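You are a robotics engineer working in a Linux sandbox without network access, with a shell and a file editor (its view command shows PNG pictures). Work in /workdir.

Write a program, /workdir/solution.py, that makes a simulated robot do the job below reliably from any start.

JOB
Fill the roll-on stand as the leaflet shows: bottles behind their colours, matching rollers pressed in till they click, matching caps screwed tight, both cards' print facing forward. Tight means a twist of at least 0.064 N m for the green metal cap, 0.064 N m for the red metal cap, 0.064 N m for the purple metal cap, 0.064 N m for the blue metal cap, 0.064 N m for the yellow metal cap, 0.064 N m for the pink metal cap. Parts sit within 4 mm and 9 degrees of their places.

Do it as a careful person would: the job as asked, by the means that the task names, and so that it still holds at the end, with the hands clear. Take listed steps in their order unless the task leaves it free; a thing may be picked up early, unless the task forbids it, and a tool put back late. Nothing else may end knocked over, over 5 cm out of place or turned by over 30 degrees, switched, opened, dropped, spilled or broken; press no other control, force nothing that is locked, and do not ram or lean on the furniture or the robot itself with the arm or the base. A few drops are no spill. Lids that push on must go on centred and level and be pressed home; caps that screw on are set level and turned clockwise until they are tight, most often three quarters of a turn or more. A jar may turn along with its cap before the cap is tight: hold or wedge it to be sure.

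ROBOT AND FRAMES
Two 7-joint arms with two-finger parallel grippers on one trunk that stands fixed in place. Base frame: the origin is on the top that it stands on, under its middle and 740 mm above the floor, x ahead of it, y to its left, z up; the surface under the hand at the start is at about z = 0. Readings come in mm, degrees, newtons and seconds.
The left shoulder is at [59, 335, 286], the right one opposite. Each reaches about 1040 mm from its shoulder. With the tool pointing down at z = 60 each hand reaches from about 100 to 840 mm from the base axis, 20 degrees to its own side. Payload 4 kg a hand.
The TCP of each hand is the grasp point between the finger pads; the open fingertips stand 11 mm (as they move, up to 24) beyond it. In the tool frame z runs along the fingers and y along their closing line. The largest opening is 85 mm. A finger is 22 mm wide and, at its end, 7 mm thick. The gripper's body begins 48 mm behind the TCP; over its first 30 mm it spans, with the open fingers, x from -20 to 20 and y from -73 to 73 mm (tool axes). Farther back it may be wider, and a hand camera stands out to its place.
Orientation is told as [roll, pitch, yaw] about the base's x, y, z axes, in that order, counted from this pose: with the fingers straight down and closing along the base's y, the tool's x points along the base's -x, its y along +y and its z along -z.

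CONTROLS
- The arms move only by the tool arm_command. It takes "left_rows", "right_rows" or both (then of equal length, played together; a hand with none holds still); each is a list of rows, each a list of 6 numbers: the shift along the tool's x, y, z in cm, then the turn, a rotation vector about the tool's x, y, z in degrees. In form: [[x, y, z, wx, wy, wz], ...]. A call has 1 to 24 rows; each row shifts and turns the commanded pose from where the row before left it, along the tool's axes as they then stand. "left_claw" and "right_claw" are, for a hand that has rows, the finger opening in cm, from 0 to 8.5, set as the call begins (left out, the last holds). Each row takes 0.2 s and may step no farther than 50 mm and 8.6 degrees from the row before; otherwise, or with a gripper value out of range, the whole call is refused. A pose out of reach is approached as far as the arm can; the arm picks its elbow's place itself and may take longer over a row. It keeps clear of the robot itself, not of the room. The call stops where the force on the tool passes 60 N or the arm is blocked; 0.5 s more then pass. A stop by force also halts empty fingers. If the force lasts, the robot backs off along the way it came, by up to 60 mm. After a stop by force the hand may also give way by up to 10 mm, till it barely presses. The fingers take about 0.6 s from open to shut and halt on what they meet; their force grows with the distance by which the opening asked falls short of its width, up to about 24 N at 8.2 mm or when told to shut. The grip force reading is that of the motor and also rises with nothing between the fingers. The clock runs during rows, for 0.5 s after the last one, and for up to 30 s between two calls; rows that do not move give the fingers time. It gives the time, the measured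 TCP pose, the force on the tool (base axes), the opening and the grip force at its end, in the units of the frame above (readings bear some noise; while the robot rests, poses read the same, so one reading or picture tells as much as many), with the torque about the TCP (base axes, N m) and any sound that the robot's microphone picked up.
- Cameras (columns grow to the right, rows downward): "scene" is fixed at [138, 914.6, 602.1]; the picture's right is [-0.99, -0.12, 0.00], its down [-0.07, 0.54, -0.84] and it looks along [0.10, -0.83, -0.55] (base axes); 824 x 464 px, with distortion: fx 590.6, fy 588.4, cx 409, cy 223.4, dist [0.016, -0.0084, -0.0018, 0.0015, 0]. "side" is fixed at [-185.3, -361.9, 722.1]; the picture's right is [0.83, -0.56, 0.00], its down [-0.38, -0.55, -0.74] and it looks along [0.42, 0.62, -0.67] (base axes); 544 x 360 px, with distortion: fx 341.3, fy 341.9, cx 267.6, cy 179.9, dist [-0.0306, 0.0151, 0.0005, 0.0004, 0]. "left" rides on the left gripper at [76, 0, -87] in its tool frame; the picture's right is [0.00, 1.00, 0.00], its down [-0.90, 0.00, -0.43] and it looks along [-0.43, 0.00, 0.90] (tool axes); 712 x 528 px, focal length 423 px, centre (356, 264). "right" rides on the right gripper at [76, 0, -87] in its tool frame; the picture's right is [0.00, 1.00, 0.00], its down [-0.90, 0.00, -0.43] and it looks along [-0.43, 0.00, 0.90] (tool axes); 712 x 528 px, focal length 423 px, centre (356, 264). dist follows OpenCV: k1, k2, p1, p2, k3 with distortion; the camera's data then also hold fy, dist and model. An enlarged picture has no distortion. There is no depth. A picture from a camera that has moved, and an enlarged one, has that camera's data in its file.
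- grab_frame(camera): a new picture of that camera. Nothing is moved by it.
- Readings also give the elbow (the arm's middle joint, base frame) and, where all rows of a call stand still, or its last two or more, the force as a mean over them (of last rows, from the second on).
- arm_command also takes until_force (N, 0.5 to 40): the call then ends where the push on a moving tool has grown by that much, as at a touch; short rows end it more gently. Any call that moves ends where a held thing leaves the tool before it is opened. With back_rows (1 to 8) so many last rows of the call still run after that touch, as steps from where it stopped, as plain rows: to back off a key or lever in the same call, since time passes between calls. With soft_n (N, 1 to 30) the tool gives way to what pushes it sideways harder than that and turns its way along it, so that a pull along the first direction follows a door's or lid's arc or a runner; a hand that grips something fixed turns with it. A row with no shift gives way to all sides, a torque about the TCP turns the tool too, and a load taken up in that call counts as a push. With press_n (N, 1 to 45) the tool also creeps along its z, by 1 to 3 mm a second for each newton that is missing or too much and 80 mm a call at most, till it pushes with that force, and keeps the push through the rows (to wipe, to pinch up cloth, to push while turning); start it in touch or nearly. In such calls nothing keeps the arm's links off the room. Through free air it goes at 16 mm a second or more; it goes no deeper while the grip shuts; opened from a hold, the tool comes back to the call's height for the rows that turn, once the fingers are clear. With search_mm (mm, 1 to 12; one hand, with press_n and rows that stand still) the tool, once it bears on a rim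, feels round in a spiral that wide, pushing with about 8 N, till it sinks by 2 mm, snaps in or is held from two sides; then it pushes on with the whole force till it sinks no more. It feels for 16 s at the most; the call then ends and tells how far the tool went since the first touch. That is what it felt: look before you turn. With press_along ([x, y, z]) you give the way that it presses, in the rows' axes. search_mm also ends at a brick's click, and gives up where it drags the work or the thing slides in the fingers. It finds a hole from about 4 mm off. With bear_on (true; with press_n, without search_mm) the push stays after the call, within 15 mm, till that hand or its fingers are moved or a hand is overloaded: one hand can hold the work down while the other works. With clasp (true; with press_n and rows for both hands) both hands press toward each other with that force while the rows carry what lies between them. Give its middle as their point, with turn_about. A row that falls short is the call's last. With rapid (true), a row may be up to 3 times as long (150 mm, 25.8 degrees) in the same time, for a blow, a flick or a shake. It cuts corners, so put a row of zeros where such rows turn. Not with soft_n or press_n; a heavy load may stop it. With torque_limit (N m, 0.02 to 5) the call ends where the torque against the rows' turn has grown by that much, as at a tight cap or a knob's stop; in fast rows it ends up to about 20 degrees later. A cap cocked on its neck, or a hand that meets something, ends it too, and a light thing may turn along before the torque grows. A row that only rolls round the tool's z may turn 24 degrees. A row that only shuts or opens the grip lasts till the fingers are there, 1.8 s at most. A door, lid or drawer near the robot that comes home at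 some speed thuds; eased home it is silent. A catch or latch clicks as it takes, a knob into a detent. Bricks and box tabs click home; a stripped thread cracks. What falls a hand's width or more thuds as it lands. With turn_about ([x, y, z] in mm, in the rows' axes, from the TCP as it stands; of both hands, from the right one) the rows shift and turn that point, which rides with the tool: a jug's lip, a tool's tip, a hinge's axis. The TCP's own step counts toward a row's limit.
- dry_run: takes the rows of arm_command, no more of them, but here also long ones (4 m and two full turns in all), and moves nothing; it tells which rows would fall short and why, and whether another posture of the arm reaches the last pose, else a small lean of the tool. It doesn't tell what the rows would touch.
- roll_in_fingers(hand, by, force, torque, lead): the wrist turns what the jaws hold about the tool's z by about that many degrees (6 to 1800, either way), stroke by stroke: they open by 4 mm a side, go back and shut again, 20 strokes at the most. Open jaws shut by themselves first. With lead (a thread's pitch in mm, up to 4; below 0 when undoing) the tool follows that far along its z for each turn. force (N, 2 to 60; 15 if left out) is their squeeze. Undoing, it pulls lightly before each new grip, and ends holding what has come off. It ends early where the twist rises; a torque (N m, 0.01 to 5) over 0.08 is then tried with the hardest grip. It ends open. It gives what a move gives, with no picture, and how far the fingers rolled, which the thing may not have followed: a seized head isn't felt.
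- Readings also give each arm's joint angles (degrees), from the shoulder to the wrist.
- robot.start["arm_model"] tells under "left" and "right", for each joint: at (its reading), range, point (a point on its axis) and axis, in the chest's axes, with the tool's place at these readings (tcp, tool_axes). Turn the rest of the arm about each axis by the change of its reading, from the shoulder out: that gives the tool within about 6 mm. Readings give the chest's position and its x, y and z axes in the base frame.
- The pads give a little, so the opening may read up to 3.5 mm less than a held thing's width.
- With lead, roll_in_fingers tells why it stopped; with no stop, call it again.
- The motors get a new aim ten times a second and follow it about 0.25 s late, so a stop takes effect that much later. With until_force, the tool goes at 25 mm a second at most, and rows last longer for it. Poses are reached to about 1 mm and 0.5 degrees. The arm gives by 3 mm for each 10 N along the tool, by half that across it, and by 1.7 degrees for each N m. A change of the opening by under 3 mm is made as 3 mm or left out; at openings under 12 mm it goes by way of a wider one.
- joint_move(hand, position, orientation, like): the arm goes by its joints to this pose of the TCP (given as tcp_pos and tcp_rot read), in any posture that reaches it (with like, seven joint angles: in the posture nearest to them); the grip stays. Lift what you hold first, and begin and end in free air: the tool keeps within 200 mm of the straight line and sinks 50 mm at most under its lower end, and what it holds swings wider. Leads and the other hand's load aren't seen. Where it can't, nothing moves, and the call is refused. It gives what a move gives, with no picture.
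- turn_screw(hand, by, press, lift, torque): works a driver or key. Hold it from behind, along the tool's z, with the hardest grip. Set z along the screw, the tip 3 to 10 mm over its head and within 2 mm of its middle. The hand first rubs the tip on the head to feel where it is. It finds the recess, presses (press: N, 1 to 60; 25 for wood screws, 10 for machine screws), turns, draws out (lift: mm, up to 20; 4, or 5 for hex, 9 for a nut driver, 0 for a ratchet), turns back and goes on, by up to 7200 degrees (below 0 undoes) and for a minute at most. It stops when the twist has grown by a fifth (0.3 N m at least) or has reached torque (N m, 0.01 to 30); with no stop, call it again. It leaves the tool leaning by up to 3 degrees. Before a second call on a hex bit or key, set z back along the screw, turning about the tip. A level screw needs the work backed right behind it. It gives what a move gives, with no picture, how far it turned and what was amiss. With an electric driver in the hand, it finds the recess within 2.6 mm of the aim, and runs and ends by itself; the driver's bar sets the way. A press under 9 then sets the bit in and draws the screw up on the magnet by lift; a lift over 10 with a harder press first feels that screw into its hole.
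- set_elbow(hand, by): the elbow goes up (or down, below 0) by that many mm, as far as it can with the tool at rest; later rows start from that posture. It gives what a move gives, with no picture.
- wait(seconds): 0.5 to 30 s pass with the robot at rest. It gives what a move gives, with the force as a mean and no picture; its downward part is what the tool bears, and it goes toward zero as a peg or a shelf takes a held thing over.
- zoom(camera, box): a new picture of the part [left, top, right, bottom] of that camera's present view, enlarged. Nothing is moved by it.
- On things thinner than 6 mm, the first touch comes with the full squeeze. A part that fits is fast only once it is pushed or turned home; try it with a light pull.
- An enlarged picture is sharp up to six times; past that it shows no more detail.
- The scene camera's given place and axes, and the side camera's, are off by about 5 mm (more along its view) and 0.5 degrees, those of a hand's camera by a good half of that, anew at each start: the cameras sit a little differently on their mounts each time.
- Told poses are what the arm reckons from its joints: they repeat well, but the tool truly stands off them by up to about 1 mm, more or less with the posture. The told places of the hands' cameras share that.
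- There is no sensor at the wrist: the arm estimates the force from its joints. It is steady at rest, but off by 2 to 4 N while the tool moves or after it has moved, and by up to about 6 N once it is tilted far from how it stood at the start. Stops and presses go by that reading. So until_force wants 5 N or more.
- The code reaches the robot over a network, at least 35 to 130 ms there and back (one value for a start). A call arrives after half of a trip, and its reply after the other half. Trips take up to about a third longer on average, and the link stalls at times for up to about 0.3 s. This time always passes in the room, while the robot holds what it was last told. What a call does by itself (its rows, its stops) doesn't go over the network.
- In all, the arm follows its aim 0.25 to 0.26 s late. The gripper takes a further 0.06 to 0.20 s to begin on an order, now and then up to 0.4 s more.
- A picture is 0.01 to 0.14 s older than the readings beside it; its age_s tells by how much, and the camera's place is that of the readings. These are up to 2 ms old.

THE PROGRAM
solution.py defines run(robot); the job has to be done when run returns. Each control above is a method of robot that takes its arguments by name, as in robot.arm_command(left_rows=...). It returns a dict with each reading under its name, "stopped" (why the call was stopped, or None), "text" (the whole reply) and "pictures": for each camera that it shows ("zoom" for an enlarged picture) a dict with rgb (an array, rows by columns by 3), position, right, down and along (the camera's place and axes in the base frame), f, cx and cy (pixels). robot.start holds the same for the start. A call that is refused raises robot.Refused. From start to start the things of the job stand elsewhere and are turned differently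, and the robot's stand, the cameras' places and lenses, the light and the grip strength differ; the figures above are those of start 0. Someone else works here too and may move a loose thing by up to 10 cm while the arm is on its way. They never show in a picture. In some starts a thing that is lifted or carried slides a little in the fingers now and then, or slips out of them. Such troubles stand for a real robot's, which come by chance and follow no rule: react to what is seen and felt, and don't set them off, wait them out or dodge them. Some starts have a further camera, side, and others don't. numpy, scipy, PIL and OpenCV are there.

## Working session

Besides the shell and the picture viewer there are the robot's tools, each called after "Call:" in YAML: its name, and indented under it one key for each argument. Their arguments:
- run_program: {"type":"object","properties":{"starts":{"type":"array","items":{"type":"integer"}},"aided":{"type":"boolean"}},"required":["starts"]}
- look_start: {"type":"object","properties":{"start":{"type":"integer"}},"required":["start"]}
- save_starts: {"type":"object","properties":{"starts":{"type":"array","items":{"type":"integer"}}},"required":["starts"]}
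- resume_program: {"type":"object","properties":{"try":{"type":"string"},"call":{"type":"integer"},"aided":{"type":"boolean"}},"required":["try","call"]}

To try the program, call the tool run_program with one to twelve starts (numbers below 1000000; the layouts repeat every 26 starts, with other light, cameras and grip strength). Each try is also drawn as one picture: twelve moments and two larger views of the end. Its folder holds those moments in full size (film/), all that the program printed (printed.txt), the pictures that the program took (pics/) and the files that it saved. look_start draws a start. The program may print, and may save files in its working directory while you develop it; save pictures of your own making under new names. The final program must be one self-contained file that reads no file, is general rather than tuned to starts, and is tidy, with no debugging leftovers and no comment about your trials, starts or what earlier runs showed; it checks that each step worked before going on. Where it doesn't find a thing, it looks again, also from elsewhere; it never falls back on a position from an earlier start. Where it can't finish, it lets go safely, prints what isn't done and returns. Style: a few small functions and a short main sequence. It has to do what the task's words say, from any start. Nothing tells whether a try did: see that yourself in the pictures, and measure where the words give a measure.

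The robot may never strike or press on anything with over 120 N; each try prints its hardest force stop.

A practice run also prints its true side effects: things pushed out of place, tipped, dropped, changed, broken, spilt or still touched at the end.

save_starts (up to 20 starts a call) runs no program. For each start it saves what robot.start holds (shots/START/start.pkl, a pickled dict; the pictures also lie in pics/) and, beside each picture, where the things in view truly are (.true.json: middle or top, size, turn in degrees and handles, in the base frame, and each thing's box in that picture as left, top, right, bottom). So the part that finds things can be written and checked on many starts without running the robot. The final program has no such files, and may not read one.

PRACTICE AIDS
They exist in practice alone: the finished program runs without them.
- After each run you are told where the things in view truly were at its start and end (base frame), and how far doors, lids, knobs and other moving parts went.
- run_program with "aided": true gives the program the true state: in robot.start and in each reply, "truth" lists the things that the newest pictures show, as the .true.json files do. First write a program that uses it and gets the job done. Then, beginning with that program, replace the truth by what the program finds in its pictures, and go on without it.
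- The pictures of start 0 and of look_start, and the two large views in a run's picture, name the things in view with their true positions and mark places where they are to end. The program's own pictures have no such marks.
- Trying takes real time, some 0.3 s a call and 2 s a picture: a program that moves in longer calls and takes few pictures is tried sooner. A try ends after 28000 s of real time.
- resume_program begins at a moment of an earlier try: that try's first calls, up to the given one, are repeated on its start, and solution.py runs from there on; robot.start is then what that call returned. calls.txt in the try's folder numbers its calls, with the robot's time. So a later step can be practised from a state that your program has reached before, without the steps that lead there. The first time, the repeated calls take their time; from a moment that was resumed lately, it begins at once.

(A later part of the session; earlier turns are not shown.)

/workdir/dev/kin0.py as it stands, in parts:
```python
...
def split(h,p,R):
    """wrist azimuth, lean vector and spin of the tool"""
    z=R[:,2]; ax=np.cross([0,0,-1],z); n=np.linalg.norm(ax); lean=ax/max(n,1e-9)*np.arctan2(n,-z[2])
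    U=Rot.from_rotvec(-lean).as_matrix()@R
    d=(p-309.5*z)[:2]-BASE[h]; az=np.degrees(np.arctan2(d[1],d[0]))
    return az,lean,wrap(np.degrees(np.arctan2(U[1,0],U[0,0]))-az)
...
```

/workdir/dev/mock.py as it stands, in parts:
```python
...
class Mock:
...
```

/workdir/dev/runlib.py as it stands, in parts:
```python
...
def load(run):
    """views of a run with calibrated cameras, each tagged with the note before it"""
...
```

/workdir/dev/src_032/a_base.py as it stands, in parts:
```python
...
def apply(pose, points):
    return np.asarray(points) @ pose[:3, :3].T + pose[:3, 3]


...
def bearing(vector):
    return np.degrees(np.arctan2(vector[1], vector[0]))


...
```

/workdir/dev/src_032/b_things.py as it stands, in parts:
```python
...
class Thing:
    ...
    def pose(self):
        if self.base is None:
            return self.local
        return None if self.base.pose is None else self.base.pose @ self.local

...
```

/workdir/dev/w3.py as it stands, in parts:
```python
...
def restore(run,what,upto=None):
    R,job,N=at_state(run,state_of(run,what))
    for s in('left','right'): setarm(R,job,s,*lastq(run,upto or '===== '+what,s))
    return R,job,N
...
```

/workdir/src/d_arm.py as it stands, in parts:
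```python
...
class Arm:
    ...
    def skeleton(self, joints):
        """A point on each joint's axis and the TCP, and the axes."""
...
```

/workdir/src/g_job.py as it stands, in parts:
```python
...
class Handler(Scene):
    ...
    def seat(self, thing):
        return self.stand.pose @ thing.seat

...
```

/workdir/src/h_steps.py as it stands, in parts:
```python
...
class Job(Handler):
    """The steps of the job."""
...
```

```bash
cd /workdir; cat src/g_job.py src/h_steps.py src/i_main.py
```

```text
# ---------------------------------------------------------------- picking and placing

HOVER = 45.0
# How much wider than a part the jaws open, and how far askew they may take it on its way to a better place.
LEEWAYS = [(14, 0), (8, 0), (14, 8), (14, -8), (16, 16), (16, -16), (20, 24), (20, -24), (22, 32), (22, -32)]
# Where a part is tried round its seat: along the pads, where the jaws don't centre it, and across them.
HOPS = [(0, 0), (1.2, 0), (-1.2, 0), (0, 0.9), (0, -0.9), (2.6, 0), (-2.6, 0), (0, 0), (1.2, 1.2), (-1.2, -1.2),
        (1.2, -1.2), (-1.2, 1.2), (4, 0), (-4, 0), (5.4, 0), (-5.4, 0)]


class Handler(Scene):
    """Takes things up and sets them down."""

    def hover(self, arm, hand, opening):
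        """The pose from which the hand comes straight down to a pose: a lower one under a part of the robot."""
        return above(hand, HOVER if self.clearance(arm, above(hand, HOVER), opening, self.fixed) > 5 else 20)

    def room_at(self, arm, hand, opening, solids):
        """The least clearance while the hand comes straight down to a pose."""
        room = self.clearance(arm, hand, opening, solids)
        higher = (above(hand, 20), self.hover(arm, hand, opening)) if room > -2 else ()
        return min([room] + [self.clearance(arm, pose, opening, solids) for pose in higher])

    def cost_at(self, arm, hand, opening, solids):
        """How awkward it is to work at a pose; infinite if it can't be."""
        if arm.elbow_for(hand) is None:
            return np.inf
        _, radius, _, *lean, spin = arm.posture(hand)
        spin = max(abs(spin), abs(arm.twist(hand)))
        room = self.room_at(arm, hand, opening, solids) if spin < 163 else 0
        return 60 / room + max(spin - 120, 0) / 2 + max(radius - 620, 0) / 5 + norm(lean) / 6 if room > 1.5 else np.inf

    def stances(self, arm, thing, grip, poses, spare):
        """The ways to hold the thing by a grip at one of the poses: cost, hand pose and that pose."""
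        on_top = len(poses) == 1 and poses[0][2, 3] > 70 and thing in self.parts
        solids = self.solids(*self.stack(thing)) if on_top else self.solids(thing)
        grips = np.array([turn(z=360 * i / thing.kind.turns) @ grip for i in range(thing.kind.turns)])
        found = [(self.cost_at(arm, hand, thing.kind.opening(grip) + spare, solids), hand, pose)
                 for pose in poses for hand in pose @ grips if abs(hand[2, 1]) < 0.2 and hand[2, 2] < -0.5]
        return [(cost + self.remoteness(thing, pose[:3, 3]) / 25, hand, pose) for cost, hand, pose in found if cost < np.inf]

    def plans(self, thing, picks, goals):
        """Ways to take the thing by one of the picks and bring it to one of the goals, the best first."""
        plans = []
        for arm, grip, stances in picks:
            now, puts = arm.posture(), self.stances(arm, thing, grip, goals, 9)
            stances, puts = ([(cost, hand, arm.posture(hand)) for cost, hand, _ in found] for found in (stances, puts))
            ways = [(a + b + (arm.effort(now, first) + arm.effort(first, second)) / 3, arm, pick, put)
                    for (a, pick, first), (b, put, second) in product(stances, puts)]
            plans += sorted(ways, key=cost_of)[:40:13]
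        return sorted(plans, key=cost_of)

    def remoteness(self, thing, spot):
        return norm(spot - thing.last_seen) + norm(spot - self.stand.last_seen)

    def free_places(self, thing, tried=()):
        """Poses for the thing on the open table, most of them near the stand, away from the spots tried."""
        spots, solids = apply(self.leaflet.pose, grid(range(-420, 481, 40), range(-480, -40, 40), (10,))), self.solids(thing)
        spots = [s for s in spots if gap(balls([s], 0), solids) > 42 and gap(balls([s], 0), ROBOT) > 110
                 and all(norm((s - t)[:2]) > 50 for t in tried)]
        spots.sort(key=lambda spot: self.remoteness(thing, spot))
        spots = spots[:54:2] + spots[54::10]
        return [place(x, y, height, yaw, pitch) for height, pitch in thing.kind.rests for x, y, _ in spots[::1 if pitch else 2]
                for yaw in range(0, 360 if pitch else 360 // thing.kind.turns, 45)]

    def handy_places(self, thing, poses):
        """Those of the poses from which the thing is easily brought to its seat, some for each arm."""
        places = []
        for arm, (_, some) in product(self.ready, [(up, list(some)) for up, some in groupby(poses, lambda pose: pose[2, 2] > 0.5)]):
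            options = []
            for grip in thing.kind.grips:
                puts = self.stances(arm, thing, grip, [self.seat(thing)], 9)
                picks = self.stances(arm, thing, grip, some, 14) if puts else []
                options += [(cost + min(map(cost_of, puts)), pose) for cost, _, pose in picks]
            places += list({id(pose): pose for _, pose in sorted(options, key=cost_of)}.values())[:2 + len(some) // 20]
        return places

    def goals(self, thing, skew, tried):
        """Where to bring the thing: to its seat, else to a handy place, else to any free one."""
        if not skew:
            yield [self.seat(thing)]
        free = self.free_places(thing, tried)
        yield self.handy_places(thing, free)
        yield free[::3]

    def seat(self, thing):
        return self.stand.pose @ thing.seat

    def approach(self, thing, tried):
        """Brings a hand over the thing such that it can go on to a goal; gives the arm, its grip, the skew and the goals."""
        for spare, skew in LEEWAYS if thing in self.parts else LEEWAYS[:2]:
            pose = swung(thing.pose, skew)
            picks = [(arm, grip, stances) for arm, grip in product(self.ready, thing.kind.grips)
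                     if (stances := self.stances(arm, thing, grip, [pose], spare))]
            for goals in self.goals(thing, skew, tried) if picks else ():
                for cost, arm, pick, put in self.plans(thing, picks, goals)[:20]:
                    grip = inv(pose) @ pick
                    width = thing.kind.opening(grip)
                    hover = self.hover(arm, pick, width + spare)
                    onward = self.route(arm, above(put, HOVER), width, self.solids(thing), thing.solid(inv(grip)), hover)
                    if onward and self.travel(arm, hover, width + spare, [pick, hover] + onward + [put]):
                        note('plan', thing.name, arm.side, round(cost), width, spare, skew, len(goals), arm.posture(pick), arm.posture(put))
                        return arm, grip, skew, goals
                    note('no way', thing.name, arm.side, round(cost), bool(onward), arm.posture(pick), arm.posture(put))
        return None

    def take(self, thing, arm, grip, skew, sure):
        """Grips the thing from where the hand hovers and lifts it. Unless its place is sure, it has to show there."""
        planned, wide, arm.width = thing.pose, arm.claw, thing.kind.opening(grip)
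        if not (self.check(arm, thing.base or thing) or sure) or norm(rotation_vector(inv(planned) @ thing.pose)) > 25:
            return False
        pick = swung(thing.pose, skew) @ grip
        hover = self.hover(arm, pick, wide)
        if self.room_at(arm, pick, wide, self.solids(thing)) < -1.5:
            return False
        if arm.move([hover, above(pick, 12)], until_force=10) and arm.move([pick], until_force=10):
            arm.settle(pick)
            error = inv(arm.pose) @ pick
            arm.grip(0)
            note('took', thing.name, error[:3, 3], rotation_vector(error), arm.opening)
            if arm.holds():
                arm.held = shift(error[0, 3], 0, error[2, 3]) @ turn(y=rotation_vector(error)[1]) @ inv(grip)
                arm.load = thing.solid(arm.held)
                thing.put(None)
            else:
                arm.grip(wide)
        arm.move([hover])
        return thing.pose is None

    def sits_well(self, arm, thing):
        """Takes note of how far a part has slid down in the fingers; False if it may have tipped in them, too."""
        meant = arm.pose @ arm.held
        pose, (share,) = refit(thing, meant, [arm.picture(apply(meant, thing.kind.pieces), 18)], (0.3, 0.3, 3, 1))
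        slid = meant[2, 3] - pose[2, 3] if share > 0.4 else 0
        note('in hand', thing.name, (pose - meant)[:3, 3], round(share, 2), true_in_hand(arm, thing, arm.held))
        if slid > 1.5:
            arm.held = arm.held @ shift(z=-slid)
        return slid < (10 if arm.pose[2, 2] < -0.99 else 5)

    def bring(self, arm, thing, goals):
        """Carries the thing high over one of the goals; gives that and the turn that it has there."""
        now = arm.posture()
        options = [(cost + arm.effort(now, arm.posture(hand)) / 3, hand, goal)
                   for cost, hand, goal in self.stances(arm, thing, inv(arm.held), goals, 7)]
        heights = (100, 70, HOVER, 34) if thing.kind.depth > 20 else (thing.kind.depth + 18, HOVER, thing.kind.depth + 10)
        for (_, hand, goal), height in product(sorted(options, key=cost_of)[:8], heights):
            if arm.holds() and self.travel(arm, above(hand, height), then=[hand]):
                return goal, inv(goal) @ hand @ arm.held
        return None, None

    def lower(self, arm, hand, depth):
        """Feels its way down the last stretch to a pose; gives how far above it the hand is held up."""
        arm.move([above(hand, depth + 4)], until_force=10)
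        arm.settle(above(hand, depth + 4))
        free = arm.pose[2, 3] - arm.aim[2, 3]
        for height in np.r_[depth - 0.5:depth - 5:-2, depth - 7.5:0:-3.5, -0.5:-9:-2]:
            if height < arm.aim[2, 3] - hand[2, 3] - 0.9:
                if not arm.play([above(hand, height)]) or arm.pose[2, 3] - arm.aim[2, 3] - free > 1.7:
                    break
        note('lowered to', round(arm.pose[2, 3] - hand[2, 3], 1), 'aim', round(arm.aim[2, 3] - hand[2, 3], 1))
        return arm.pose[2, 3] - hand[2, 3]

    def let_go(self, arm):
        arm.load = NO_BALLS
        arm.play([above(arm.aim, arm.pose[2, 3] - arm.aim[2, 3])], arm.width + 9, rest=2)
        arm.move([self.hover(arm, arm.aim, arm.claw)])

    def line_up(self, arm, thing):
        """Brings the thing just over its seat, wherever the stand now is; gives the hand's pose for the seat, or None."""
        for _ in range(3):
            goal, turned = self.bring(arm, thing, [self.seat(thing)])
            if goal is None:
                break
            if self.check_stand(arm):
                arm.move([above(self.seat(thing) @ turned @ inv(arm.held), thing.kind.depth + 14)], until_force=10)
                good = arm.holds() and (thing in self.cards or self.sits_well(arm, thing))
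                self.check_stand(arm)
                return self.seat(thing) @ turned @ inv(arm.held) if good else None
            if not self.look_for(self.stand):
                break
        return None

    def insert(self, arm, thing, hand):
        """Lowers the thing into its seat, feeling round for the opening if need be; False if it doesn't go in."""
        along, depth = np.cross(hand[:3, 1], UP), thing.kind.depth
        home = 10 if depth > 20 else 3
        for x, y in HOPS:
            height = self.lower(arm, shift(*x * along + y * hand[:3, 1]) @ hand, depth)
            if not arm.holds():
                return False
            if height < home:
                return True
            home = max(home, height - depth + 1.5)
            arm.move([above(arm.aim, max(height, depth) + 4 + hand[2, 3] - arm.aim[2, 3])])
        return False

    def set_down(self, arm, thing, wished):
        """Puts what the hand holds at one of the poses wished or at a free one, or takes note that it is lost."""
        thing.last_seen = arm.pose[:3, 3]
        for goals in (wished, self.free_places(thing)):
            goal, turned = self.bring(arm, thing, [above(pose, 3) for pose in goals])
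            if goal is not None:
                hand = above(goal, -3) @ turned @ inv(arm.held)
                if thing not in self.cards:
                    self.lower(arm, hand, 3)
                    thing.put(above(goal, -3))
                elif self.insert(arm, thing, hand):
                    thing.put(above(goal, -3), self.holder)
                break
        if thing.pose is None and arm.holds():
            arm.move([above(arm.pose, -arm.pose[2, 3])], until_force=6)
        note('set down', thing.name, thing.pose is not None or 'LOST', arm.opening, arm.pose[:3, 3])
        self.let_go(arm)

    def deliver(self, thing):
        """Brings a thing to its seat, by way of a better place on the table if need be."""
        tried, missed_at = [], np.inf
        for _ in range(8):
            hopeless = self.stand.pose is None or (thing in self.cards and thing.base is None)
            if hopeless or not self.inspect(thing.base or thing) or not (plan := self.approach(thing, tried[1:])):
                return False
            (arm, grip, skew, goals), home = plan, thing.pose
            taken = self.take(thing, arm, grip, skew, sure=norm(home[:3, 3] - missed_at) < 3)
            missed_at = np.inf if taken else home[:3, 3]
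            if not taken:
                continue
            if not np.allclose(goals[0], self.seat(thing)):
                tried.append(home[:3, 3])
                self.set_down(arm, thing, goals)
            elif (hand := self.line_up(arm, thing)) is None or not self.insert(arm, thing, hand):
                self.set_down(arm, thing, [home] + self.free_places(thing))
            else:
                thing.put(self.seat(thing), self.stand)
                self.let_go(arm)
                if thing in self.cards or self.in_seat(arm, thing):
                    return True
                thing.put(None)
        return False


# ---------------------------------------------------------------- pressing and screwing

THREAD, TWIST = 720.0, 0.075  # how far a cap turns to its seat, and the twist (N m) that counts as tight
ROUND_CAP = 28.0  # the opening at which the fingers pass round a cap


class Job(Handler):
    """The steps of the job."""

    def over(self, part, height, yaw, tilt):
        return shift(*self.seat(part)[:2, 3], height) @ place(0, 0, 0, yaw, tilt) @ DOWN

    def swings(self, part, height, opening, tilts, spans):
        """Ways to work over a seated part: an arm, its tilt and a clear run of falling yaws."""
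        solids, found = self.solids(*self.stack(part)), []
        for arm, tilt in product(self.ready, tilts):
            yaws = bearing(arm.shoulder - self.seat(part)[:3, 3]) + np.arange(135, -136, -15)
            costs = [self.cost_at(arm, self.over(part, height, yaw, tilt), opening, solids) for yaw in yaws]
            ways = []
            for count in spans:
                for i in range(len(yaws) - count + 1):
                    way = arm.effort(arm.posture(), arm.posture(self.over(part, height, yaws[i + count // 2], tilt)))
                    ways.append((max(costs[i:i + count]) + way / 3 - 3 * count + abs(tilt), arm, tilt, yaws[i:i + count]))
            found += sorted(ways, key=cost_of)[:15:5]
        return [way[1:] for way in sorted(found, key=cost_of) if way[0] < np.inf]

    def stand_under(self, arm):
        """Whether the stand is where the hand has come to; if not, it is looked for."""
        found = self.check_stand(arm)
        if not found:
            self.look_for(self.stand)
        return found

    def press(self, roller):
        """Presses a roller with the shut fingertips till it clicks, or is felt to be home under ever more force."""
        force = 21
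        for arm, tilt, (yaw,) in self.swings(roller, 88, 0, (0, 15, -15, -28), (1,))[:10]:
            if self.travel(arm, self.over(roller, 115, yaw, tilt), 0, [self.over(roller, 80, yaw, tilt)]):
                if not self.stand_under(arm):
                    return False
                hand = self.over(roller, 96, yaw, tilt)
                arm.move([hand])
                arm.play([hand], rest=9, press_n=force, press_along=(-UP @ hand[:3, :3]).round(3).tolist())
                clicked, height = "snap" in arm.text, arm.pose[2, 3]
                note('pressed', roller.name, clicked, round(height, 1), tilt)
                arm.play([above(hand, 30)])
                arm.aim = arm.pose
                force += 5 if abs(height - 87.6) < 1.2 else 0
                if clicked or force > 31:
                    roller.put(above(roller.pose, -2), self.stand)
                    return True
        return False

    def arc(self, cap, first, last, tilt, step, push=0.0):
        """The hand's poses round a cap from one yaw to another, at the height to which the cap has come."""
        height = 83 - PITCH * min(cap.turned, THREAD) / 360 - push
        return [self.over(cap, height, yaw, tilt) for yaw in np.linspace(first, last, 2 + int(abs(last - first) / step))]

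    def wind_back(self, arm, cap, yaw, tilt):
        """Turns the open fingers round a cap to where a stroke begins."""
        now = yaw + wrap(bearing(-arm.aim[:3, 0]) - yaw + 90) - 90
        if not arm.move(self.arc(cap, now, yaw, tilt, 20)):
            return False
        arm.raise_elbow(60)
        self.check_stand(arm)
        arm.settle(self.arc(cap, yaw, yaw, tilt, 20)[0])
        return True

    def strokes(self, arm, cap, yaws, tilt, angle, push):
        """Turns a cap clockwise by an angle, stroke by stroke, pushing it down by so many mm."""
        count = int(np.ceil(angle / (yaws[0] - yaws[-1])))
        for _ in range(count):
            if not self.wind_back(arm, cap, yaws[0], tilt):
                return False
            arm.grip(0)
            last = yaws[0] - angle / count
            if not arm.holds() or not arm.play(self.arc(cap, yaws[0], last, tilt, 20 if push < 2 else 5, push)):
                return False
            cap.turned += angle / count
            note('stroke', round(cap.turned), push, (arm.pose - arm.aim)[:3, 3], true_turn(arm, cap) if cap.turned > 650 else '')
            arm.play(self.arc(cap, last, last, tilt, 20)[:1], ROUND_CAP, rest=1)
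        return True

    def snug(self, arm, cap, yaws, tilt, count):
        """Turns a cap on in short strokes, under a push that holds the stand, till the fingers slip or the stand turns along."""
        before = self.stand.pose
        for _ in range(count):
            if not self.strokes(arm, cap, yaws, tilt, 17, 7):
                return False
            if self.check_stand(arm) and norm(rotation_vector(inv(before) @ self.stand.pose)) > 4:
                break
        return True

    def tighten(self, arm, cap, yaws, tilt):
        """Runs a cap down its thread and feels the twist rise at its seat. A tilted wrist can't, and turns on farther."""
        arm.width = CAP.width
        return (self.strokes(arm, cap, yaws, tilt, THREAD - 30 - cap.turned, 0.7)
                and (tilt or any(self.wind_back(arm, cap, yaws[0], 0) and arm.roll(55, TWIST) for _ in range(8)))
                and self.snug(arm, cap, yaws, tilt, 4 if tilt else 1))

    def screw(self, cap):
        """Screws a cap tight."""
        for arm, tilt, yaws in self.swings(cap, 80, ROUND_CAP + 2, (0, -18, -27), (10, 7, 5))[:8]:
            stroke = [self.over(cap, 80, yaw, tilt) for yaw in yaws]
            if self.travel(arm, above(stroke[0], 35), ROUND_CAP, stroke):
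                note('screw', cap.name, arm.side, len(yaws), tilt)
                if not self.stand_under(arm):
                    return False
                arm.move([self.over(cap, 115, yaws[0], tilt)])
                tight = self.tighten(arm, cap, yaws, tilt)
                self.let_go(arm)
                cap.put(above(self.seat(cap), -PITCH * min(cap.turned, THREAD) / 360), self.stand)
                return tight and self.in_seat(arm, cap)
            note('no swing', arm.side, yaws[0])
        return False

    def fill(self):
        """Goes through the steps in the leaflet's order; gives what isn't done."""
        undone, held_up = [], set()
        self.bottles.sort(key=lambda bottle: norm(bottle.last_seen - self.stand.last_seen))
        for step, things, done in ((self.deliver, self.bottles, "set in"), (self.deliver, self.rollers, "set on"),
                                   (self.press, self.rollers, "pressed in"), (self.deliver, self.caps, "set on"),
                                   (self.screw, self.caps, "screwed tight"), (self.deliver, self.cards, "set in")):
            blocked = [thing for thing in things if thing in self.parts and thing.colours in held_up]
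            left = [thing for thing in things if thing not in blocked]
            for _ in range(3):
                left = [thing for thing in left if self.stand.pose is None or not logged(self, step, thing)]
                if left:
                    self.withdraw()
            held_up |= {thing.colours for thing in left}
            undone += [f"the {thing.name} isn't {done}" for thing in blocked + left]
        return undone


def run(robot):
    job = Job(robot)
    undone = job.fill() if job.survey() else ["the whole job, as the stand or the leaflet wasn't found"]
    job.withdraw()
    for what in undone:
        print("Not done:", what)
```

```bash
cd /workdir/dev; cat why.py st.py w3.py; cat mock.py; cat sec.py; cat an.py
```

```text
from mock import *
from collections import Counter
def why(job,arm,hand,op,left,extra=None):
    if arm.elbow_for(hand) is None: return (-999,'reach')
    if max(abs(arm.posture(hand)[5]),abs(arm.twist(hand)))>163: return (-999,'spin')
    best=[]
    for t in job.things+[None]+['x']*(extra is not None):
        if t in left or (isinstance(t,Thing) and t.pose is None): continue
        best.append((round(min(job.clearance(arm,above(hand,h),op,job.fixed if t is None else extra if t=='x' else t.solid()) for h in(0,20,45))),'robot' if t is None else 'busy' if t=='x' else t.name))
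    b=min(best); return b if b[0]>-999 else (-999,'floor/reach')
def tell(job,t,pose=None):
    print(t.name,t.pose[:3,3].round(),'bench',apply(inv(job.leaflet.pose),t.pose[:3,3]).round(),'axis',t.pose[:3,2])
    for arm in job.arms:
        r=[]
        for gi,g in enumerate(t.kind.grips):
            for i in range(t.kind.turns):
                h=(t.pose if pose is None else pose)@turn(z=360*i/t.kind.turns)@g
                if abs(h[2,1])<.2 and h[2,2]<-.5: r.append((*why(job,arm,h,t.kind.opening(g)+14,[t]),gi))
        print('  ',arm.side,sorted(r)[::-1][:4],dict(Counter(x[1] for x in r if x[0]==-999)))
if __name__=='__main__':
    for a in sys.argv[1:]:
        n,name=a.split(':'); lib.refit=refit; R,job=setup(int(n)); t=[t for t in job.things if t.name==name.replace('_',' ')][0]
        for x in job.parts+job.cards:
            if x is t: break
            x.put(job.seat(x),job.stand)
        print(n,end=' '); tell(job,t); print('   stand',job.stand.pose[:2,3],round(bearing(job.stand.pose[:3,0])))
from why import *
def at_state(run,state):
    n=int(run.split('start')[1]); lib.refit=refit
    R=Mock(n%26); R.start=pickle.load(open(f'/workdir/runs/{run}/start.pkl','rb')); job=Job(R); R.bind(job)
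    st=pickle.load(open(f'/workdir/runs/{run}/{state}.pkl','rb')); names={t.name:t for t in job.things}
    for t in job.things: b,t.local,t.last_seen=st['things'][t.name]; t.base=b and names[b]
    job.mind_neighbours(); job.check=lambda *a:True; job.check_stand=lambda *a:True; job.sits_well=lambda a,t:True
    job.lower=lambda arm,hand,d:(arm.move([hand]),0)[1]; job.look_for=lambda *a:False; job.in_seat=lambda *a:True
    for a in job.arms: a.picture=lambda *a:None; a.straighten()
    return R,job,names
def state_of(run,what,k=0):
    L=open(f'/workdir/runs/{run}/log.txt').read().split('\n'); I=[i for i,l in enumerate(L) if '===== '+what in l]
    return 'state'+L[I[k]+1].split()[-1]
if __name__=='__main__':
  for run,name in (('032_start30','header card'),('032_start42','pink roller'),('032_start47','yellow bottle')):
    R,job,N=at_state(run,state_of(run,'deliver '+name)); t=N[name]; tell(job,t); print('  seat'); tell(job,t,job.seat(t))
from st import *
def setarm(R,job,side,q,w):
    a=[a for a in job.arms if a.side==side][0]; R.q[side]=np.array(q,float); R.P[side]=R.fk(side,R.q[side]); R.w[side]=w; a.read(R.reply()); a.aim=a.pose; a.claw=w; return a
def lastq(run,upto,side):
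    q=None
    for l in open(f'/workdir/runs/{run}/log.txt'):
        if upto in l: break
        m=re.search(r'\] (arm_c|set_e|roll_|joint) '+side[0]+r' .* w([\d.]+) J\[([^]]*)\]',l)
        if m: q=(list(map(float,m[3].split())),float(m[2]))
    return q
def restore(run,what,upto=None):
    R,job,N=at_state(run,state_of(run,what))
    for s in('left','right'): setarm(R,job,s,*lastq(run,upto or '===== '+what,s))
    return R,job,N
if __name__=='__main__':
    R,job,N=restore('032_start27','press green roller'); r,l=job.arms
    print('gap now',gap(r.body(),l.body()), r.posture(), l.posture())
    t=N['green roller']; goal=job.over(t,115,-123,0); path=job.route(l,goal,0,job.solids()); sw=np.vstack([l.body(p) for p in path[::-2]]); print('room',gap(r.body(),sw))
    S=np.vstack([job.solids(),l.body()]); print('first',job.clearance(r,r.pose,21,S),job.clearance(r,r.pose,21,job.solids()))
    for around in (-30,10,50):
        h=r.hand_at(-around,370,340,0,0,0); print(around,gap(r.body(h),sw),job.route(r,h,21,S) is not None, job.route(r,h,21,job.solids()) is not None)
    for k,p in enumerate(job.ways(r,r.posture(),h)):
        if k%9==0: print(k,[round(job.clearance(r,x,21,S)) for x in p[:14]])
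    R,job,N=restore('032_start30','deliver header card','dry_r l every row is in reach\nXX'); r,l=job.arms
    t=N['header card']; setarm(R,job,'left',[-20,12,-33,115,8,55,86],2.4); g=t.kind.grips
    grip=min(g,key=lambda g:norm(above(t.pose@g,45)-l.pose)); put=job.seat(t)@grip; load=t.solid(inv(grip)); S=job.solids(t)
    for hgt in (45,42,100):
        goal=above(put,hgt); print(hgt,'last',job.clearance(l,goal,2,S,load),'first',job.clearance(l,l.pose,2,S,load),[round(min(job.clearance(l,x,2,S,load) for x in p),1) for p in job.ways(l,l.posture(),goal)][:36])
"""offline planner test: kinematics only"""
from lib import *
import lib,pickle,time,re
LOG=[]
def note(*a): LOG.append(' '.join(map(str,a)))
lib.note=note; lib.true_in_hand=lambda *a:''; lib.true_turn=lambda *a:''; lib.save=lambda *a:None; lib.moment=lambda *a:''; lib.TILTS=(0,-18,-27); lib.PUSH=5; lib.LAST=.1
def logged(job,step,t):
    note('=====',step.__name__,t.name); return step(t)
lib.logged=logged
class Mock:
    def __init__(s,n):
        s.Refused=KeyError; s.start=pickle.load(open(f'/workdir/shots/{n}/start.pkl','rb')); s.t=0; s.worst=999; s.rolls=0; s.raises=0
    def bind(s,job):
        s.job=job; s.A={a.side:a for a in job.arms}; s.q={k:np.array(a.joints,float) for k,a in s.A.items()}; s.P={k:a.pose@TO_TCP for k,a in s.A.items()}; s.w={k:85 for k in s.A}
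    def fk(s,k,q):
        m=s.A[k].model; T=shift(z=286)
        for p,ax,an in zip(m['point'],m['axis'],q-m['at']): T=T@shift(*p)@turn(*ax/norm(ax)*an)@shift(*-p)
        T0=shift(*m['tcp']); T0[:3,:3]=m['tool_axes'].T; return T@T0
    def ik(s,k,q,G,null=None):
        for _ in range(3):
            C=s.fk(k,q); pts,ax=s.A[k].skeleton(q); J=np.c_[np.cross(ax,pts[7]-pts[:7])*np.pi/180,ax].T
            q=q+np.linalg.pinv(J)@np.r_[(G-C)[:3,3],rotation_vector(G@inv(C))]
        return q
    def sim(s,k,rows,real):
        q,P=s.q[k],s.P[k]; ok=True; R=s.A[k].model['range']
        for r in rows:
            r=np.array(r); n=int(max(norm(r[:3])/5,norm(r[3:])/9))+1; P0=P
            for i in range(1,n+1):
                P=P0@shift(*r[:3]*10*i/n)@turn(*r[3:]*i/n); q=s.ik(k,q,P)
                if (q<R[:,0]).any() or (q>R[:,1]).any(): ok=False; s.why=q.round()
                if real:
                    L=links(s.A[k].shoulder,s.A[k].skeleton(q)[0][3],P@inv(TO_TCP),0)
                    o=s.job.other(s.A[k]); g=min(gap(L[:14],s.job.leaflet.solid()) if s.job.leaflet.pose is not None else 999,gap(L,o.body())+20)
                    if g<10: note('CLOSE',k,round(g),round(gap(L,o.body())),q.round())
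                    s.worst=min(s.worst,g)
        if real:
            s.q[k],s.P[k]=q,P; s.t+=.2*len(rows)+.6
            if not ok: note('LIMIT',k,s.why)
        return ok
    def reply(s,text=''):
        r=dict(text=text,stopped=None,time=s.t)
        for k in s.A:
            M=s.P[k]@inv(DOWN); r[k+'_tcp_pos']=M[:3,3]
            r[k+'_tcp_rot']=np.degrees([np.arctan2(M[2,1],M[2,2]),-np.arcsin(M[2,0]),np.arctan2(M[1,0],M[0,0])])
            r[k+'_contact_force']=[0,0,0]; r[k+'_opening']=s.w[k]; r[k+'_joint angles']=s.q[k]; r[k+'_elbow']=s.A[k].skeleton(s.q[k])[0][3]
        return r
    def arm_command(s,**a):
        k='left' if 'left_rows' in a else 'right'; s.sim(k,a[k+'_rows'],1)
        if k+'_claw' in a: s.w[k]=a[k+'_claw']*10 or s.A[k].width
        return s.reply('snap')
    def dry_run(s,**a):
        k='left' if 'left_rows' in a else 'right'; ok=s.sim(k,a[k+'_rows'],0)
        if not ok: note('dry',s.why)
        return dict(text='' if ok else 'fall short')
    def set_elbow(s,hand,by):
        q=s.q[hand]; s.t+=1.8; s.raises+=1
        for _ in range(80):
            pts,ax=s.A[hand].skeleton(q); n=np.linalg.svd(np.c_[np.cross(ax,pts[7]-pts[:7])*np.pi/180,ax].T)[2][-1]*3
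            c=max((q+n,q-n),key=lambda c:s.A[hand].skeleton(c)[0][3,2]); R=s.A[hand].model['range']
            if s.A[hand].skeleton(c)[0][3,2]<=pts[3,2]+.02 or (c<R[:,0]).any() or (c>R[:,1]).any(): break
            q=s.ik(hand,c,s.P[hand])
        s.q[hand]=q; return s.reply()
    def joint_move(s,hand,position,orientation,like):
        G=place(*position,orientation[2])@DOWN; q=np.array(like)
        for _ in range(3): q=s.ik(hand,q,G)
        s.q[hand],s.P[hand]=q,G; return s.reply()
    def roll_in_fingers(s,hand,by,**k):
        s.sim(hand,[[0,0,0,0,0,by]],1); s.t+=5; s.w[hand]=28; return s.reply('rose to the torque')
def setup(n,seed=0):
    R=Mock(n); job=Job(R); R.bind(job); rng=np.random.default_rng(seed+n)
    fs=sorted(f for f in glob.glob(f'/workdir/runs/*_start*/found.pkl') if int(re.search(r'start(\d+)',f)[1])%26==n and f>'/workdir/runs/027')
    if fs:
        F=pickle.load(open(fs[-1],'rb'))['poses']
        for t in [job.stand,job.leaflet]+job.loose: t.put(F[t.name])
        for t in job.parts:
            while t.pose is None:
                p=apply(job.leaflet.pose,(rng.uniform(-250,350),rng.uniform(-380,-40),10))
                if gap(balls([p],0),job.solids())>28: h,pitch=t.kind.rests[rng.integers(len(t.kind.rests))]; t.put(place(*p[:2],h,rng.uniform(0,360),pitch))
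    else:
        T=truth(n); job.leaflet.put(find_by_colours(job.leaflet,job.first_views)); job.stand.put(find_by_colours(job.stand,job.first_views))
        h=T['header card']; job.holder.put(place(*h['centre'][:2],0,h['yaw'])@shift(0,-17,0))
        for t in job.parts:
            x=T.get(t.name.replace('bottle','roll-on bottle').replace('roller','roller insert').replace('cap','metal cap'))
            if x: t.put(place(*x['centre'][:2],t.kind.rests[-1][0],x['yaw']-90,90) if x['tilt']>45 else place(*x['centre'][:2],t.kind.rests[0][0],x['yaw']))
        for t in job.parts:
            while t.pose is None:
                p=apply(job.leaflet.pose,(rng.uniform(-250,350),rng.uniform(-380,-40),10))
                if gap(balls([p],0),job.solids())>28: h,pitch=t.kind.rests[rng.integers(len(t.kind.rests))]; t.put(place(*p[:2],h,rng.uniform(0,360),pitch))
    job.mind_neighbours(); job.check=lambda *a:True; job.check_stand=lambda *a:True; job.sits_well=lambda a,t:True
    job.lower=lambda arm,hand,d:(arm.move([hand]),0)[1]
    for a in job.arms: a.picture=lambda *a:None; a.straighten()
    job.look_for=lambda *a:False; job.in_seat=lambda *a:True
    lib.refit=lambda t,p,*a:(p,np.ones(1))
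    return R,job
if __name__=='__main__':
    import io,contextlib
    for n in map(int,sys.argv[1:]):
        LOG.clear(); t=time.time(); lib.refit=refit; R,job=setup(n); b=io.StringIO()
        with contextlib.redirect_stdout(b): print('bad',job.fill())
        c=lambda w:sum(l.startswith(w) for l in LOG)
        print(n,b.getvalue().strip(),'t',round(R.t),'worst',round(R.worst),'plans',c('plan'),'noway',c('no way'),'dry',c('dry'),'limit',c('LIMIT'),'raises',R.raises,'cpu',round(time.time()-t),flush=True)
        open(f'/tmp/mock{n}.log','w').write('\n'.join(LOG))
import sys,re
run,what=sys.argv[1],sys.argv[2]; mx=int(sys.argv[3]) if len(sys.argv)>3 else 40; full=len(sys.argv)>4
on=False; n=0; last=''; t=''
for l in open(f'/workdir/runs/{run}/log.txt'):
    if '=====' in l: on=what in l
    if l[0]=='[': t=l.split()[0]
    if on and (l.startswith('   #') or 'heard' in l or 'left the' in l or 'fall short' in l or (full and 'zoom' not in l and 'in reach' not in l)) and '# call' not in l:
        l=l.strip()[:230 if full else 150]
        if l!=last: print(t if l[0]=='#' else '',l); n+=1
        last=l
        if n>=mx: break
import glob,re,sys,numpy as np
for f in sorted(glob.glob(f'/workdir/runs/{sys.argv[1]}_*/log.txt')):
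    L=open(f).read().split('\n'); c=lambda w:sum(w in l for l in L); step=''; ev=[]; low=0
    for l in L:
        if '=====' in l:
            if low>2: ev.append(f'{step}: {low} lowerings')
            step=l[11:].replace('deliver ',''); low=0
        if '# lowered' in l: low+=1
        if '# set down' in l: low-=1
        if 'thud' in l or 'left the tool' in l or 'crack' in l: ev.append(step+': DROP')
        if 'LOST' in l: ev.append(step+': LOST')
        if '# pressed' in l and 'False' in l: ev.append(l[5:])
        if '# seated' in l and float(l.split()[-1])<.3: ev.append('seated '+step+' '+l.split()[-1])
        if '# locate' in l and step and (not ev or ev[-1]!=step+': search'): ev.append(step+': search')
        if '# make way' in l and int(l.split()[-1])<10: ev.append(l[5:])
        if (m:=re.search(r'in hand .*\[.* (-[\d.]+)\]',l)) and float(m[1])<-2.5: ev.append(l[5:50])
        if (m:=re.search(r'# plan \w+ \w+ \w+ \d+ [\d.]+ (\d+) (-?\d+) ',l)) and m[1]+m[2]!='140': ev.append(f'{step} leeway {m[1]},{m[2]}')
        if 'stopped' in l or 'blocked' in l: ev.append(step+' '+l[-90:])
    F=[abs(float(m[1])) for l in L if (m:=re.search(r' F(-?[\d.]+) w',l))]
    print(f.split('/')[3][4:],'cal',c('# calibrate'),'plans',c('# plan'),'noway',c('# no way'),'short',c('fall short'),'tilted',sum('# screw' in l and not l.endswith(' 0') for l in L),'maxF',max(F),ev)
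```

```bash
cd /workdir; ls runs/034_start76 | head -80; python3 dev/sec.py 034_start84 'deliver purple roller' 40 1 | cut -c1-330
```

```text
calls.txt
film
film.png
found.pkl
log.txt
pics
printed.txt
solution.py
start.pkl
state1051.pkl
state1107.pkl
state1160.pkl
state120.pkl
state1221.pkl
state1271.pkl
state1301.pkl
state1310.pkl
state1317.pkl
state154.pkl
state185.pkl
state215.pkl
state248.pkl
state278.pkl
state310.pkl
state388.pkl
state449.pkl
state498.pkl
state535.pkl
state587.pkl
state640.pkl
state646.pkl
state652.pkl
state658.pkl
state664.pkl
state670.pkl
state676.pkl
state705.pkl
state736.pkl
state768.pkl
state831.pkl
state908.pkl
state939.pkl
state994.pkl
[482.9] # ===== deliver purple roller
 [487.8] arm_c l n19 p[364.7 276.5 224.9] r[  0.   0. 145.] F-1.1 w21.2 J[ 45.   6.  39. 118.  -5.  57.  32.]
[487.8] # make way left 30 -85 164
 [490.1] arm_c r n8 p[310.6 -58.3 154.5] r[ -0.   0. -60.] F-1.4 w21.2 J[ 51.  20.   5. 114.  -3.  46.  76.]
[490.1] # check purple roller [296.1 -35.2   6.3] [0.3 0.  0.1] [-0.  -0.   0.5] 1.0
 [499.2] arm_c r n12 p[466.7 -95.4 364.4] r[   0.    0. -150.] F-0.4 w21.2 J[ 48.  22.  30.  70. -11.  90.   9.]
[499.2] # make way right 30 -103 55
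 [502.6] arm_c l n13 p[296.6 -27.3  71. ] r[ 0. -0. 81.] F-1.5 w34.0 J[ 65.  35.  12. 108. -12.  38.  54.] {'left_claw': 3.4}
[502.6] # plan purple roller left 41 20 14 0 28 [-56.5 429.4   2.8   0.    0.  -42.1] [-10.5 354.3   2.7   0.    0.  -79.5]
[502.6] # check purple roller [296.1 -35.2   6.3] [0.  0.  0.1] [-0.   0.  -0.7] 1.0
 [505.1] arm_c l n3 p[296.7 -28.1  38.4] r[-0. -0. 81.] F0.2 w34.0 J[ 64.  39.  11. 110. -12.  32.  54.] {'until_force': 10}
 [506.3] arm_c l n2 p[297.  -27.9  26.9] r[-0. -0. 81.] F0.1 w34.0 J[ 64.  40.  10. 110. -13.  31.  54.] {'until_force': 10}
 [507.7] arm_c l n2 p[297.  -27.9  26.9] r[ 0.  0. 81.] F0.5 w20.4 J[ 63.  40.  10. 110. -13.  31.  55.] {'left_claw': 0.0}
[507.7] # took purple roller [ 0.  -0.2  0.1] [-0.2  0.1  0.1] 20.4
 [508.8] arm_c l n2 p[297.6 -28.2  71.8] r[ 0.  0. 80.] F-0.5 w20.4 J[ 65.  35.  12. 108. -12.  38.  54.]
 [512.9] arm_c l n15 p[407.5 265.1  52.3] r[ 0. -0. 90.] F-1.5 w20.4 J[ 22.  32.  16. 124. -18.  27.  97.]
 [514.4] arm_c l n2 p[408.3 265.6  33.5] r[ 0.  0. 90.] F1.8 w20.4 J[ 20.  34.  13. 124. -19.  24.  99.] {'until_force': 10}
 [515.2] arm_c l n1 p[408.9 265.4  29.3] r[ 0.  0. 90.] F0.3 w20.4 J[ 19.  35.  13. 124. -19.  23.  99.]
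 [516.0] arm_c l n1 p[408.6 264.5  27.3] r[ 0.  0. 90.] F1.3 w20.4 J[ 19.  35.  12. 124. -20.  23.  99.]
 [516.9] arm_c l n1 p[408.8 264.5  26.4] r[ 0.  0. 90.] F5.3 w20.4 J[ 19.  35.  12. 124. -20.  22.  99.]
 [517.7] arm_c l n1 p[409.2 264.7  26.4] r[ 0.  0. 90.] F5.0 w20.4 J[ 20.  35.  13. 124. -20.  22.  99.]
[517.7] # lowered to -0.4 aim -2.5
[517.7] # set down purple roller True 20.4 [409.2 264.7   2.4]
 [518.9] arm_c l n3 p[409.1 264.7  26.2] r[ 0. -0. 90.] F-1.0 w29.2 J[ 20.  36.  13. 124. -20.  22.  98.] {'left_claw': 2.9}
 [519.9] arm_c l n2 p[408.5 264.8  71.4] r[ 0. -0. 90.] F-1.0 w29.2 J[ 24.  29.  18. 123. -17.  30.  97.]
 [521.5] arm_c l n4 p[409.8 284.5 154.3] r[-0.  0. 90.] F-2.7 w29.2 J[ 25.  18.  22. 118. -10.  45.  94.]
[521.5] # check purple roller [408.7 257.5   6.2] [ 0.3 -0.3  0.1] [-0.   0.   0.5] 1.0
 [526.8] arm_c l n19 p[-46.1 619.6 224.3] r[  -0.    0. -153.] F-0.7 w29.2 J[-47.  12.  75. 118. -14.  59. 101.]
 [528.2] set_e l n0 p[-46.2 619.7 224.4] r[  -0.    0. -153.] F-0.6 w29.2 J[-57.   8.  61. 118.  -9.  58.  95.] {'hand': 'left', 'by': 300}
[528.2] # make way left 30 -87 98
 [532.6] arm_c r n18 p[407.7 230.5 149.9] r[   2.   43. -177.] F2.7 w26.0 J[100.  57.  48.  77.   3.  43. -73.] {'right_claw': 2.6399999999999997}
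 [535.0] set_e r n0 p[407.9 230.3 150. ] r[   2.   43. -177.] F0.8 w26.0 J[  82.   50.   11.   76.   43.   51. -100.] {'hand': 'right', 'by': 300}
 [536.4] arm_c r n4 p[395.8 257.1  69.6] r[  -0.   45. -180.] F0.8 w26.0 J[  86.   60.   15.   73.   45.   48. -110.] {'right_claw': 2.6399999999999997}
[536.4] # plan purple roller right 55 12.4 14 0 1 [ 78.8 596.9   8.4   0.4 -45.  -78.3] [ 32.1 546.2  76.8  23.2  38.6 -63.2]
[536.4] # check purple roller [408.9 257.1   6.2] [ 0.2 -0.4  0.1] [ 0.   0.  -0.2] 1.0
 [538.9] arm_c r n3 p[395.  257.   37.5] r[  -0.   45. -180.] F0.7 w26.0 J[  86.   63.   16.   73.   45.   46. -112.] {'until_force': 10}
 [540.2] arm_c r n2 p[394.8 257.2  25.4] r[   0.   45. -180.] F0.4 w26.0 J[  86.   65.   16.   72.   45.   46. -113.] {'until_force': 10}
 [541.6] arm_c r n2 p[395.  257.1  25.5] r[   0.   45. -180.] F1.0 w12.4 J[  86.   65.   16.   72.   45.   46. -113.] {'right_claw': 0.0}
[541.6] # took purple roller [0.3 0.1 0.3] [0.2 0.1 0.1] 12.4
 [542.6] arm_c r n2 p[395.1 257.5  71.3] r[  -0.   45. -180.] F1.2 w12.4 J[  86.   60.   15.   72.   44.   48. -110.]
```

```bash
cd /workdir; grep -n "blocked" -B4 -A3 runs/034_start84/log.txt | cut -c1-330 | head -70; grep -c blocked runs/033*/log.txt runs/034*/log.txt
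```

```text
603-[541.6] arm_c r n2 p[395.  257.1  25.5] r[   0.   45. -180.] F1.0 w12.4 J[  86.   65.   16.   72.   45.   46. -113.] {'right_claw': 0.0} 
604-   # took purple roller [0.3 0.1 0.3] [0.2 0.1 0.1] 12.4
605-[542.6] arm_c r n2 p[395.1 257.5  71.3] r[  -0.   45. -180.] F1.2 w12.4 J[  86.   60.   15.   72.   44.   48. -110.]  
606-[542.6] dry_r r every row is in reach
607:[548.3] arm_c r n23 p[327.3  72.5 174.9] r[ -7. -42. 112.] F1.7 w12.4 J[ -5.  40. -55. 118. -20.  17. -90.]  ['the right upper arm leant on something, up to 53 N', 'stopped in row 23 (right hand): the arm was blocked (upper arm on something outside); the commanded pose is now the measured one']
608-[548.3] dry_r r every row is in reach
609:[550.2] arm_c r n2 p[317.9  82.7 174.3] r[ -8. -42. 113.] F-0.4 w12.4 J[ -3.  39. -56. 119. -21.  14. -90.]  ['the right upper arm leant on something, up to 54 N', 'stopped in row 2 (right hand): the arm was blocked (upper arm on something outside); the commanded pose is now the measured one']
610-[550.2] dry_r r every row is in reach
611:[551.3] arm_c r n2 p[318.4  80.1 163.8] r[ -8. -42. 112.] F-1.3 w12.4 J[ -3.  41. -55. 120. -21.  13. -89.]  ['the right upper arm leant on something, up to 83 N', 'stopped in row 2 (right hand): the arm was blocked (upper arm on something outside); the commanded pose is now the measured one']
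612-[551.3] dry_r r every row is in reach
613-[552.4] arm_c r n2 p[314.8  76.5 157.9] r[ -6. -41. 116.] F0.6 w12.4 J[ -2.  41. -53. 117. -19.  18. -88.]  ['the right upper arm leant on something, up to 36 N']
614-[555.1] set_e r n0 p[314.1  77.1 158.2] r[ -6. -41. 116.] F0.5 w12.4 J[ 24.  30. -14. 118. -64.  36. -47.] {'hand': 'right', 'by': 300} 
runs/033_start52/log.txt:0
runs/033_start53/log.txt:0
runs/033_start54/log.txt:6
runs/033_start56/log.txt:0
runs/033_start58/log.txt:0
runs/033_start60/log.txt:0
runs/033_start63/log.txt:0
runs/033_start64/log.txt:0
runs/033_start65/log.txt:0
runs/033_start66/log.txt:1
runs/033_start68/log.txt:0
runs/033_start73/log.txt:0
runs/034_start67/log.txt:0
runs/034_start70/log.txt:0
runs/034_start71/log.txt:0
runs/034_start72/log.txt:0
runs/034_start74/log.txt:0
runs/034_start76/log.txt:0
runs/034_start77/log.txt:0
runs/034_start84/log.txt:3
runs/034_start86/log.txt:0
runs/034_start90/log.txt:0
runs/034_start94/log.txt:0
runs/034_start99/log.txt:0
```

```bash
cd /workdir/dev; export OMP_NUM_THREADS=1; cat > w5.py <<'E'
from w3 import *
R,job,N=restore('034_start76','deliver price card'); t=N['price card']
print('holder',job.holder.pose[:3,3].round(),round(bearing(job.holder.pose[:3,0])),'stand',job.stand.pose[:3,3].round(),round(bearing(job.stand.pose[:3,0])),'leaflet',job.leaflet.pose[:3,3].round(),round(bearing(job.leaflet.pose[:3,0])))
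for nm,P in (('pick',t.pose),('seat',job.seat(t))):
    for arm in job.arms:
        print(nm,arm.side,[why(job,arm,P@g,2+(14 if nm=='pick' else 9),[t]) for g in t.kind.grips])
E
timeout 300 python3 w5.py
```

```text
holder [424. 238.   0.] -90 stand [277. 151.  -1.] -94 leaflet [474. 183.   0.] -92
pick right [(-1, 'header card'), (-7, 'header card'), (-999, 'reach'), (-7, 'header card'), (-999, 'reach'), (-1, 'header card'), (-999, 'reach'), (-7, 'header card'), (-999, 'reach'), (-7, 'header card')]
pick left [(-1, 'header card'), (-7, 'header card'), (16, 'card holder'), (-7, 'header card'), (14, 'card holder'), (-1, 'header card'), (16, 'card holder'), (-7, 'header card'), (14, 'card holder'), (-7, 'header card')]
seat right [(3, 'yellow cap'), (-999, 'reach'), (4, 'blue cap'), (-999, 'reach'), (-999, 'floor/reach'), (-999, 'spin'), (-999, 'spin'), (-999, 'reach'), (-999, 'spin'), (-999, 'reach')]
seat left [(3, 'yellow cap'), (4, 'pink cap'), (-999, 'reach'), (-999, 'spin'), (-999, 'reach'), (3, 'yellow cap'), (-999, 'reach'), (4, 'pink cap'), (-999, 'reach'), (-6, 'pink cap')]
```

```bash
cd /workdir; grep -h "leant" runs/0[23]*/log.txt | sed 's/.*\(J\[[^]]*\]\).*\(the [a-z ]* leant[^'"'"']*\).*/\1 \2/' | head -40; grep -l leant runs/*/log.txt; cd dev; cat > w5.py <<'E'
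from w3 import *
for run in ('034_start84','033_start54','033_start66'):
    F=pickle.load(open(f'/workdir/runs/{run}/found.pkl','rb'))['poses']; S=pickle.load(open(f'/workdir/runs/{run}/start.pkl','rb'))
    print(run,'leaflet',F['leaflet'][:3,3].round(),round(bearing(F['leaflet'][:3,0])),{k:np.round(p['position']) for k,p in S['pictures'].items()})
    R=Mock(0); R.start=S; job=Job(R)
    for l in open(f'/workdir/runs/{run}/log.txt'):
        if 'leant' in l:
            m=re.search(r'\] (arm_c|set_e|roll_|joint) (\w) .* w([\d.]+) J\[([^]]*)\]',l); a=[a for a in job.arms if a.side[0]==m[2]][0]; q=np.array(list(map(float,m[4].split())))
            e=a.skeleton(q)[0][3]; print(a.side,q,'elbow',e.round(),'bench',apply(inv(F['leaflet']),e).round())
E
python3 w5.py
```

```text
J[ -3.  41. -57. 130. -26. -10. -91.] the right upper arm leant on something, up to 84 N
J[ 39.  27. -18. 137.  -5. -24. -32.] the right upper arm leant on something, up to 50 N
J[ 15.  46. -47. 113. -37.  14. -74.] the right upper arm leant on something, up to 70 N
J[ 14.  46. -48. 113. -37.  13. -72.] the right upper arm leant on something, up to 77 N
J[ 15.  46. -48. 113. -37.  12. -72.] the right upper arm leant on something, up to 55 N
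J[ 15.  46. -48. 113. -37.  12. -71.] the right upper arm leant on something, up to 82 N
J[ 15.  47. -49. 112. -36.  13. -70.] the right upper arm leant on something, up to 81 N
J[ 16.  47. -48. 111. -35.  15. -68.] the right upper arm leant on something, up to 138 N
J[ 16.  49. -47. 109. -34.  20. -67.] the right upper arm leant on something, up to 50 N
J[ 18.  54. -40. 112. -33.  26. 122.] the right upper arm leant on something, up to 8 N
J[ 32.  47. -17. 113. -59.  39. 144.] the right upper arm leant on something, up to 9 N
J[ -5.  40. -55. 118. -20.  17. -90.] the right upper arm leant on something, up to 53 N
J[ -3.  39. -56. 119. -21.  14. -90.] the right upper arm leant on something, up to 54 N
J[ -3.  41. -55. 120. -21.  13. -89.] the right upper arm leant on something, up to 83 N
J[ -2.  41. -53. 117. -19.  18. -88.] the right upper arm leant on something, up to 36 N
runs/027_start6/log.txt
runs/033_start54/log.txt
runs/034_start72/log.txt
runs/034_start84/log.txt
034_start84 leaflet [371. -68.   1.] -134 {'scene': array([-249.,  146.,  784.]), 'right': array([379., -65., 362.]), 'left': array([356., 455., 407.]), 'side': array([310., 792., 670.])}
right [ -5.  40. -55. 118. -20.  17. -90.] elbow [ 325. -361.  612.] bench [243. 170. 611.]
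right [ -3.  39. -56. 119. -21.  14. -90.] elbow [ 320. -352.  616.] bench [240. 160. 616.]
right [ -3.  41. -55. 120. -21.  13. -89.] elbow [ 331. -352.  607.] bench [232. 169. 606.]
right [ -2.  41. -53. 117. -19.  18. -88.] elbow [ 332. -347.  607.] bench [228. 166. 606.]
033_start54 leaflet [355. -27.   1.] -132 {'scene': array([ 368., 1089.,  615.]), 'right': array([300.,  10., 365.]), 'left': array([409., 546., 397.]), 'side': array([-283.,  178.,  914.])}
right [ 15.  46. -47. 113. -37.  14. -74.] elbow [ 351. -260.  582.] bench [175. 154. 581.]
right [ 14.  46. -48. 113. -37.  13. -72.] elbow [ 352. -265.  582.] bench [178. 158. 581.]
right [ 15.  46. -48. 113. -37.  12. -72.] elbow [ 351. -260.  582.] bench [175. 154. 581.]
right [ 15.  46. -48. 113. -37.  12. -71.] elbow [ 351. -260.  582.] bench [175. 154. 581.]
right [ 15.  47. -49. 112. -36.  13. -70.] elbow [ 356. -259.  577.] bench [171. 156. 575.]
right [ 16.  47. -48. 111. -35.  15. -68.] elbow [ 355. -253.  576.] bench [168. 152. 575.]
right [ 16.  49. -47. 109. -34.  20. -67.] elbow [ 364. -250.  566.] bench [159. 157. 564.]
033_start66 leaflet [446. 199.   0.] -84 {'scene': array([-214., -489.,  743.]), 'right': array([298., -41., 411.]), 'left': array([444., 377., 336.]), 'side': array([396., 795., 743.])}
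```

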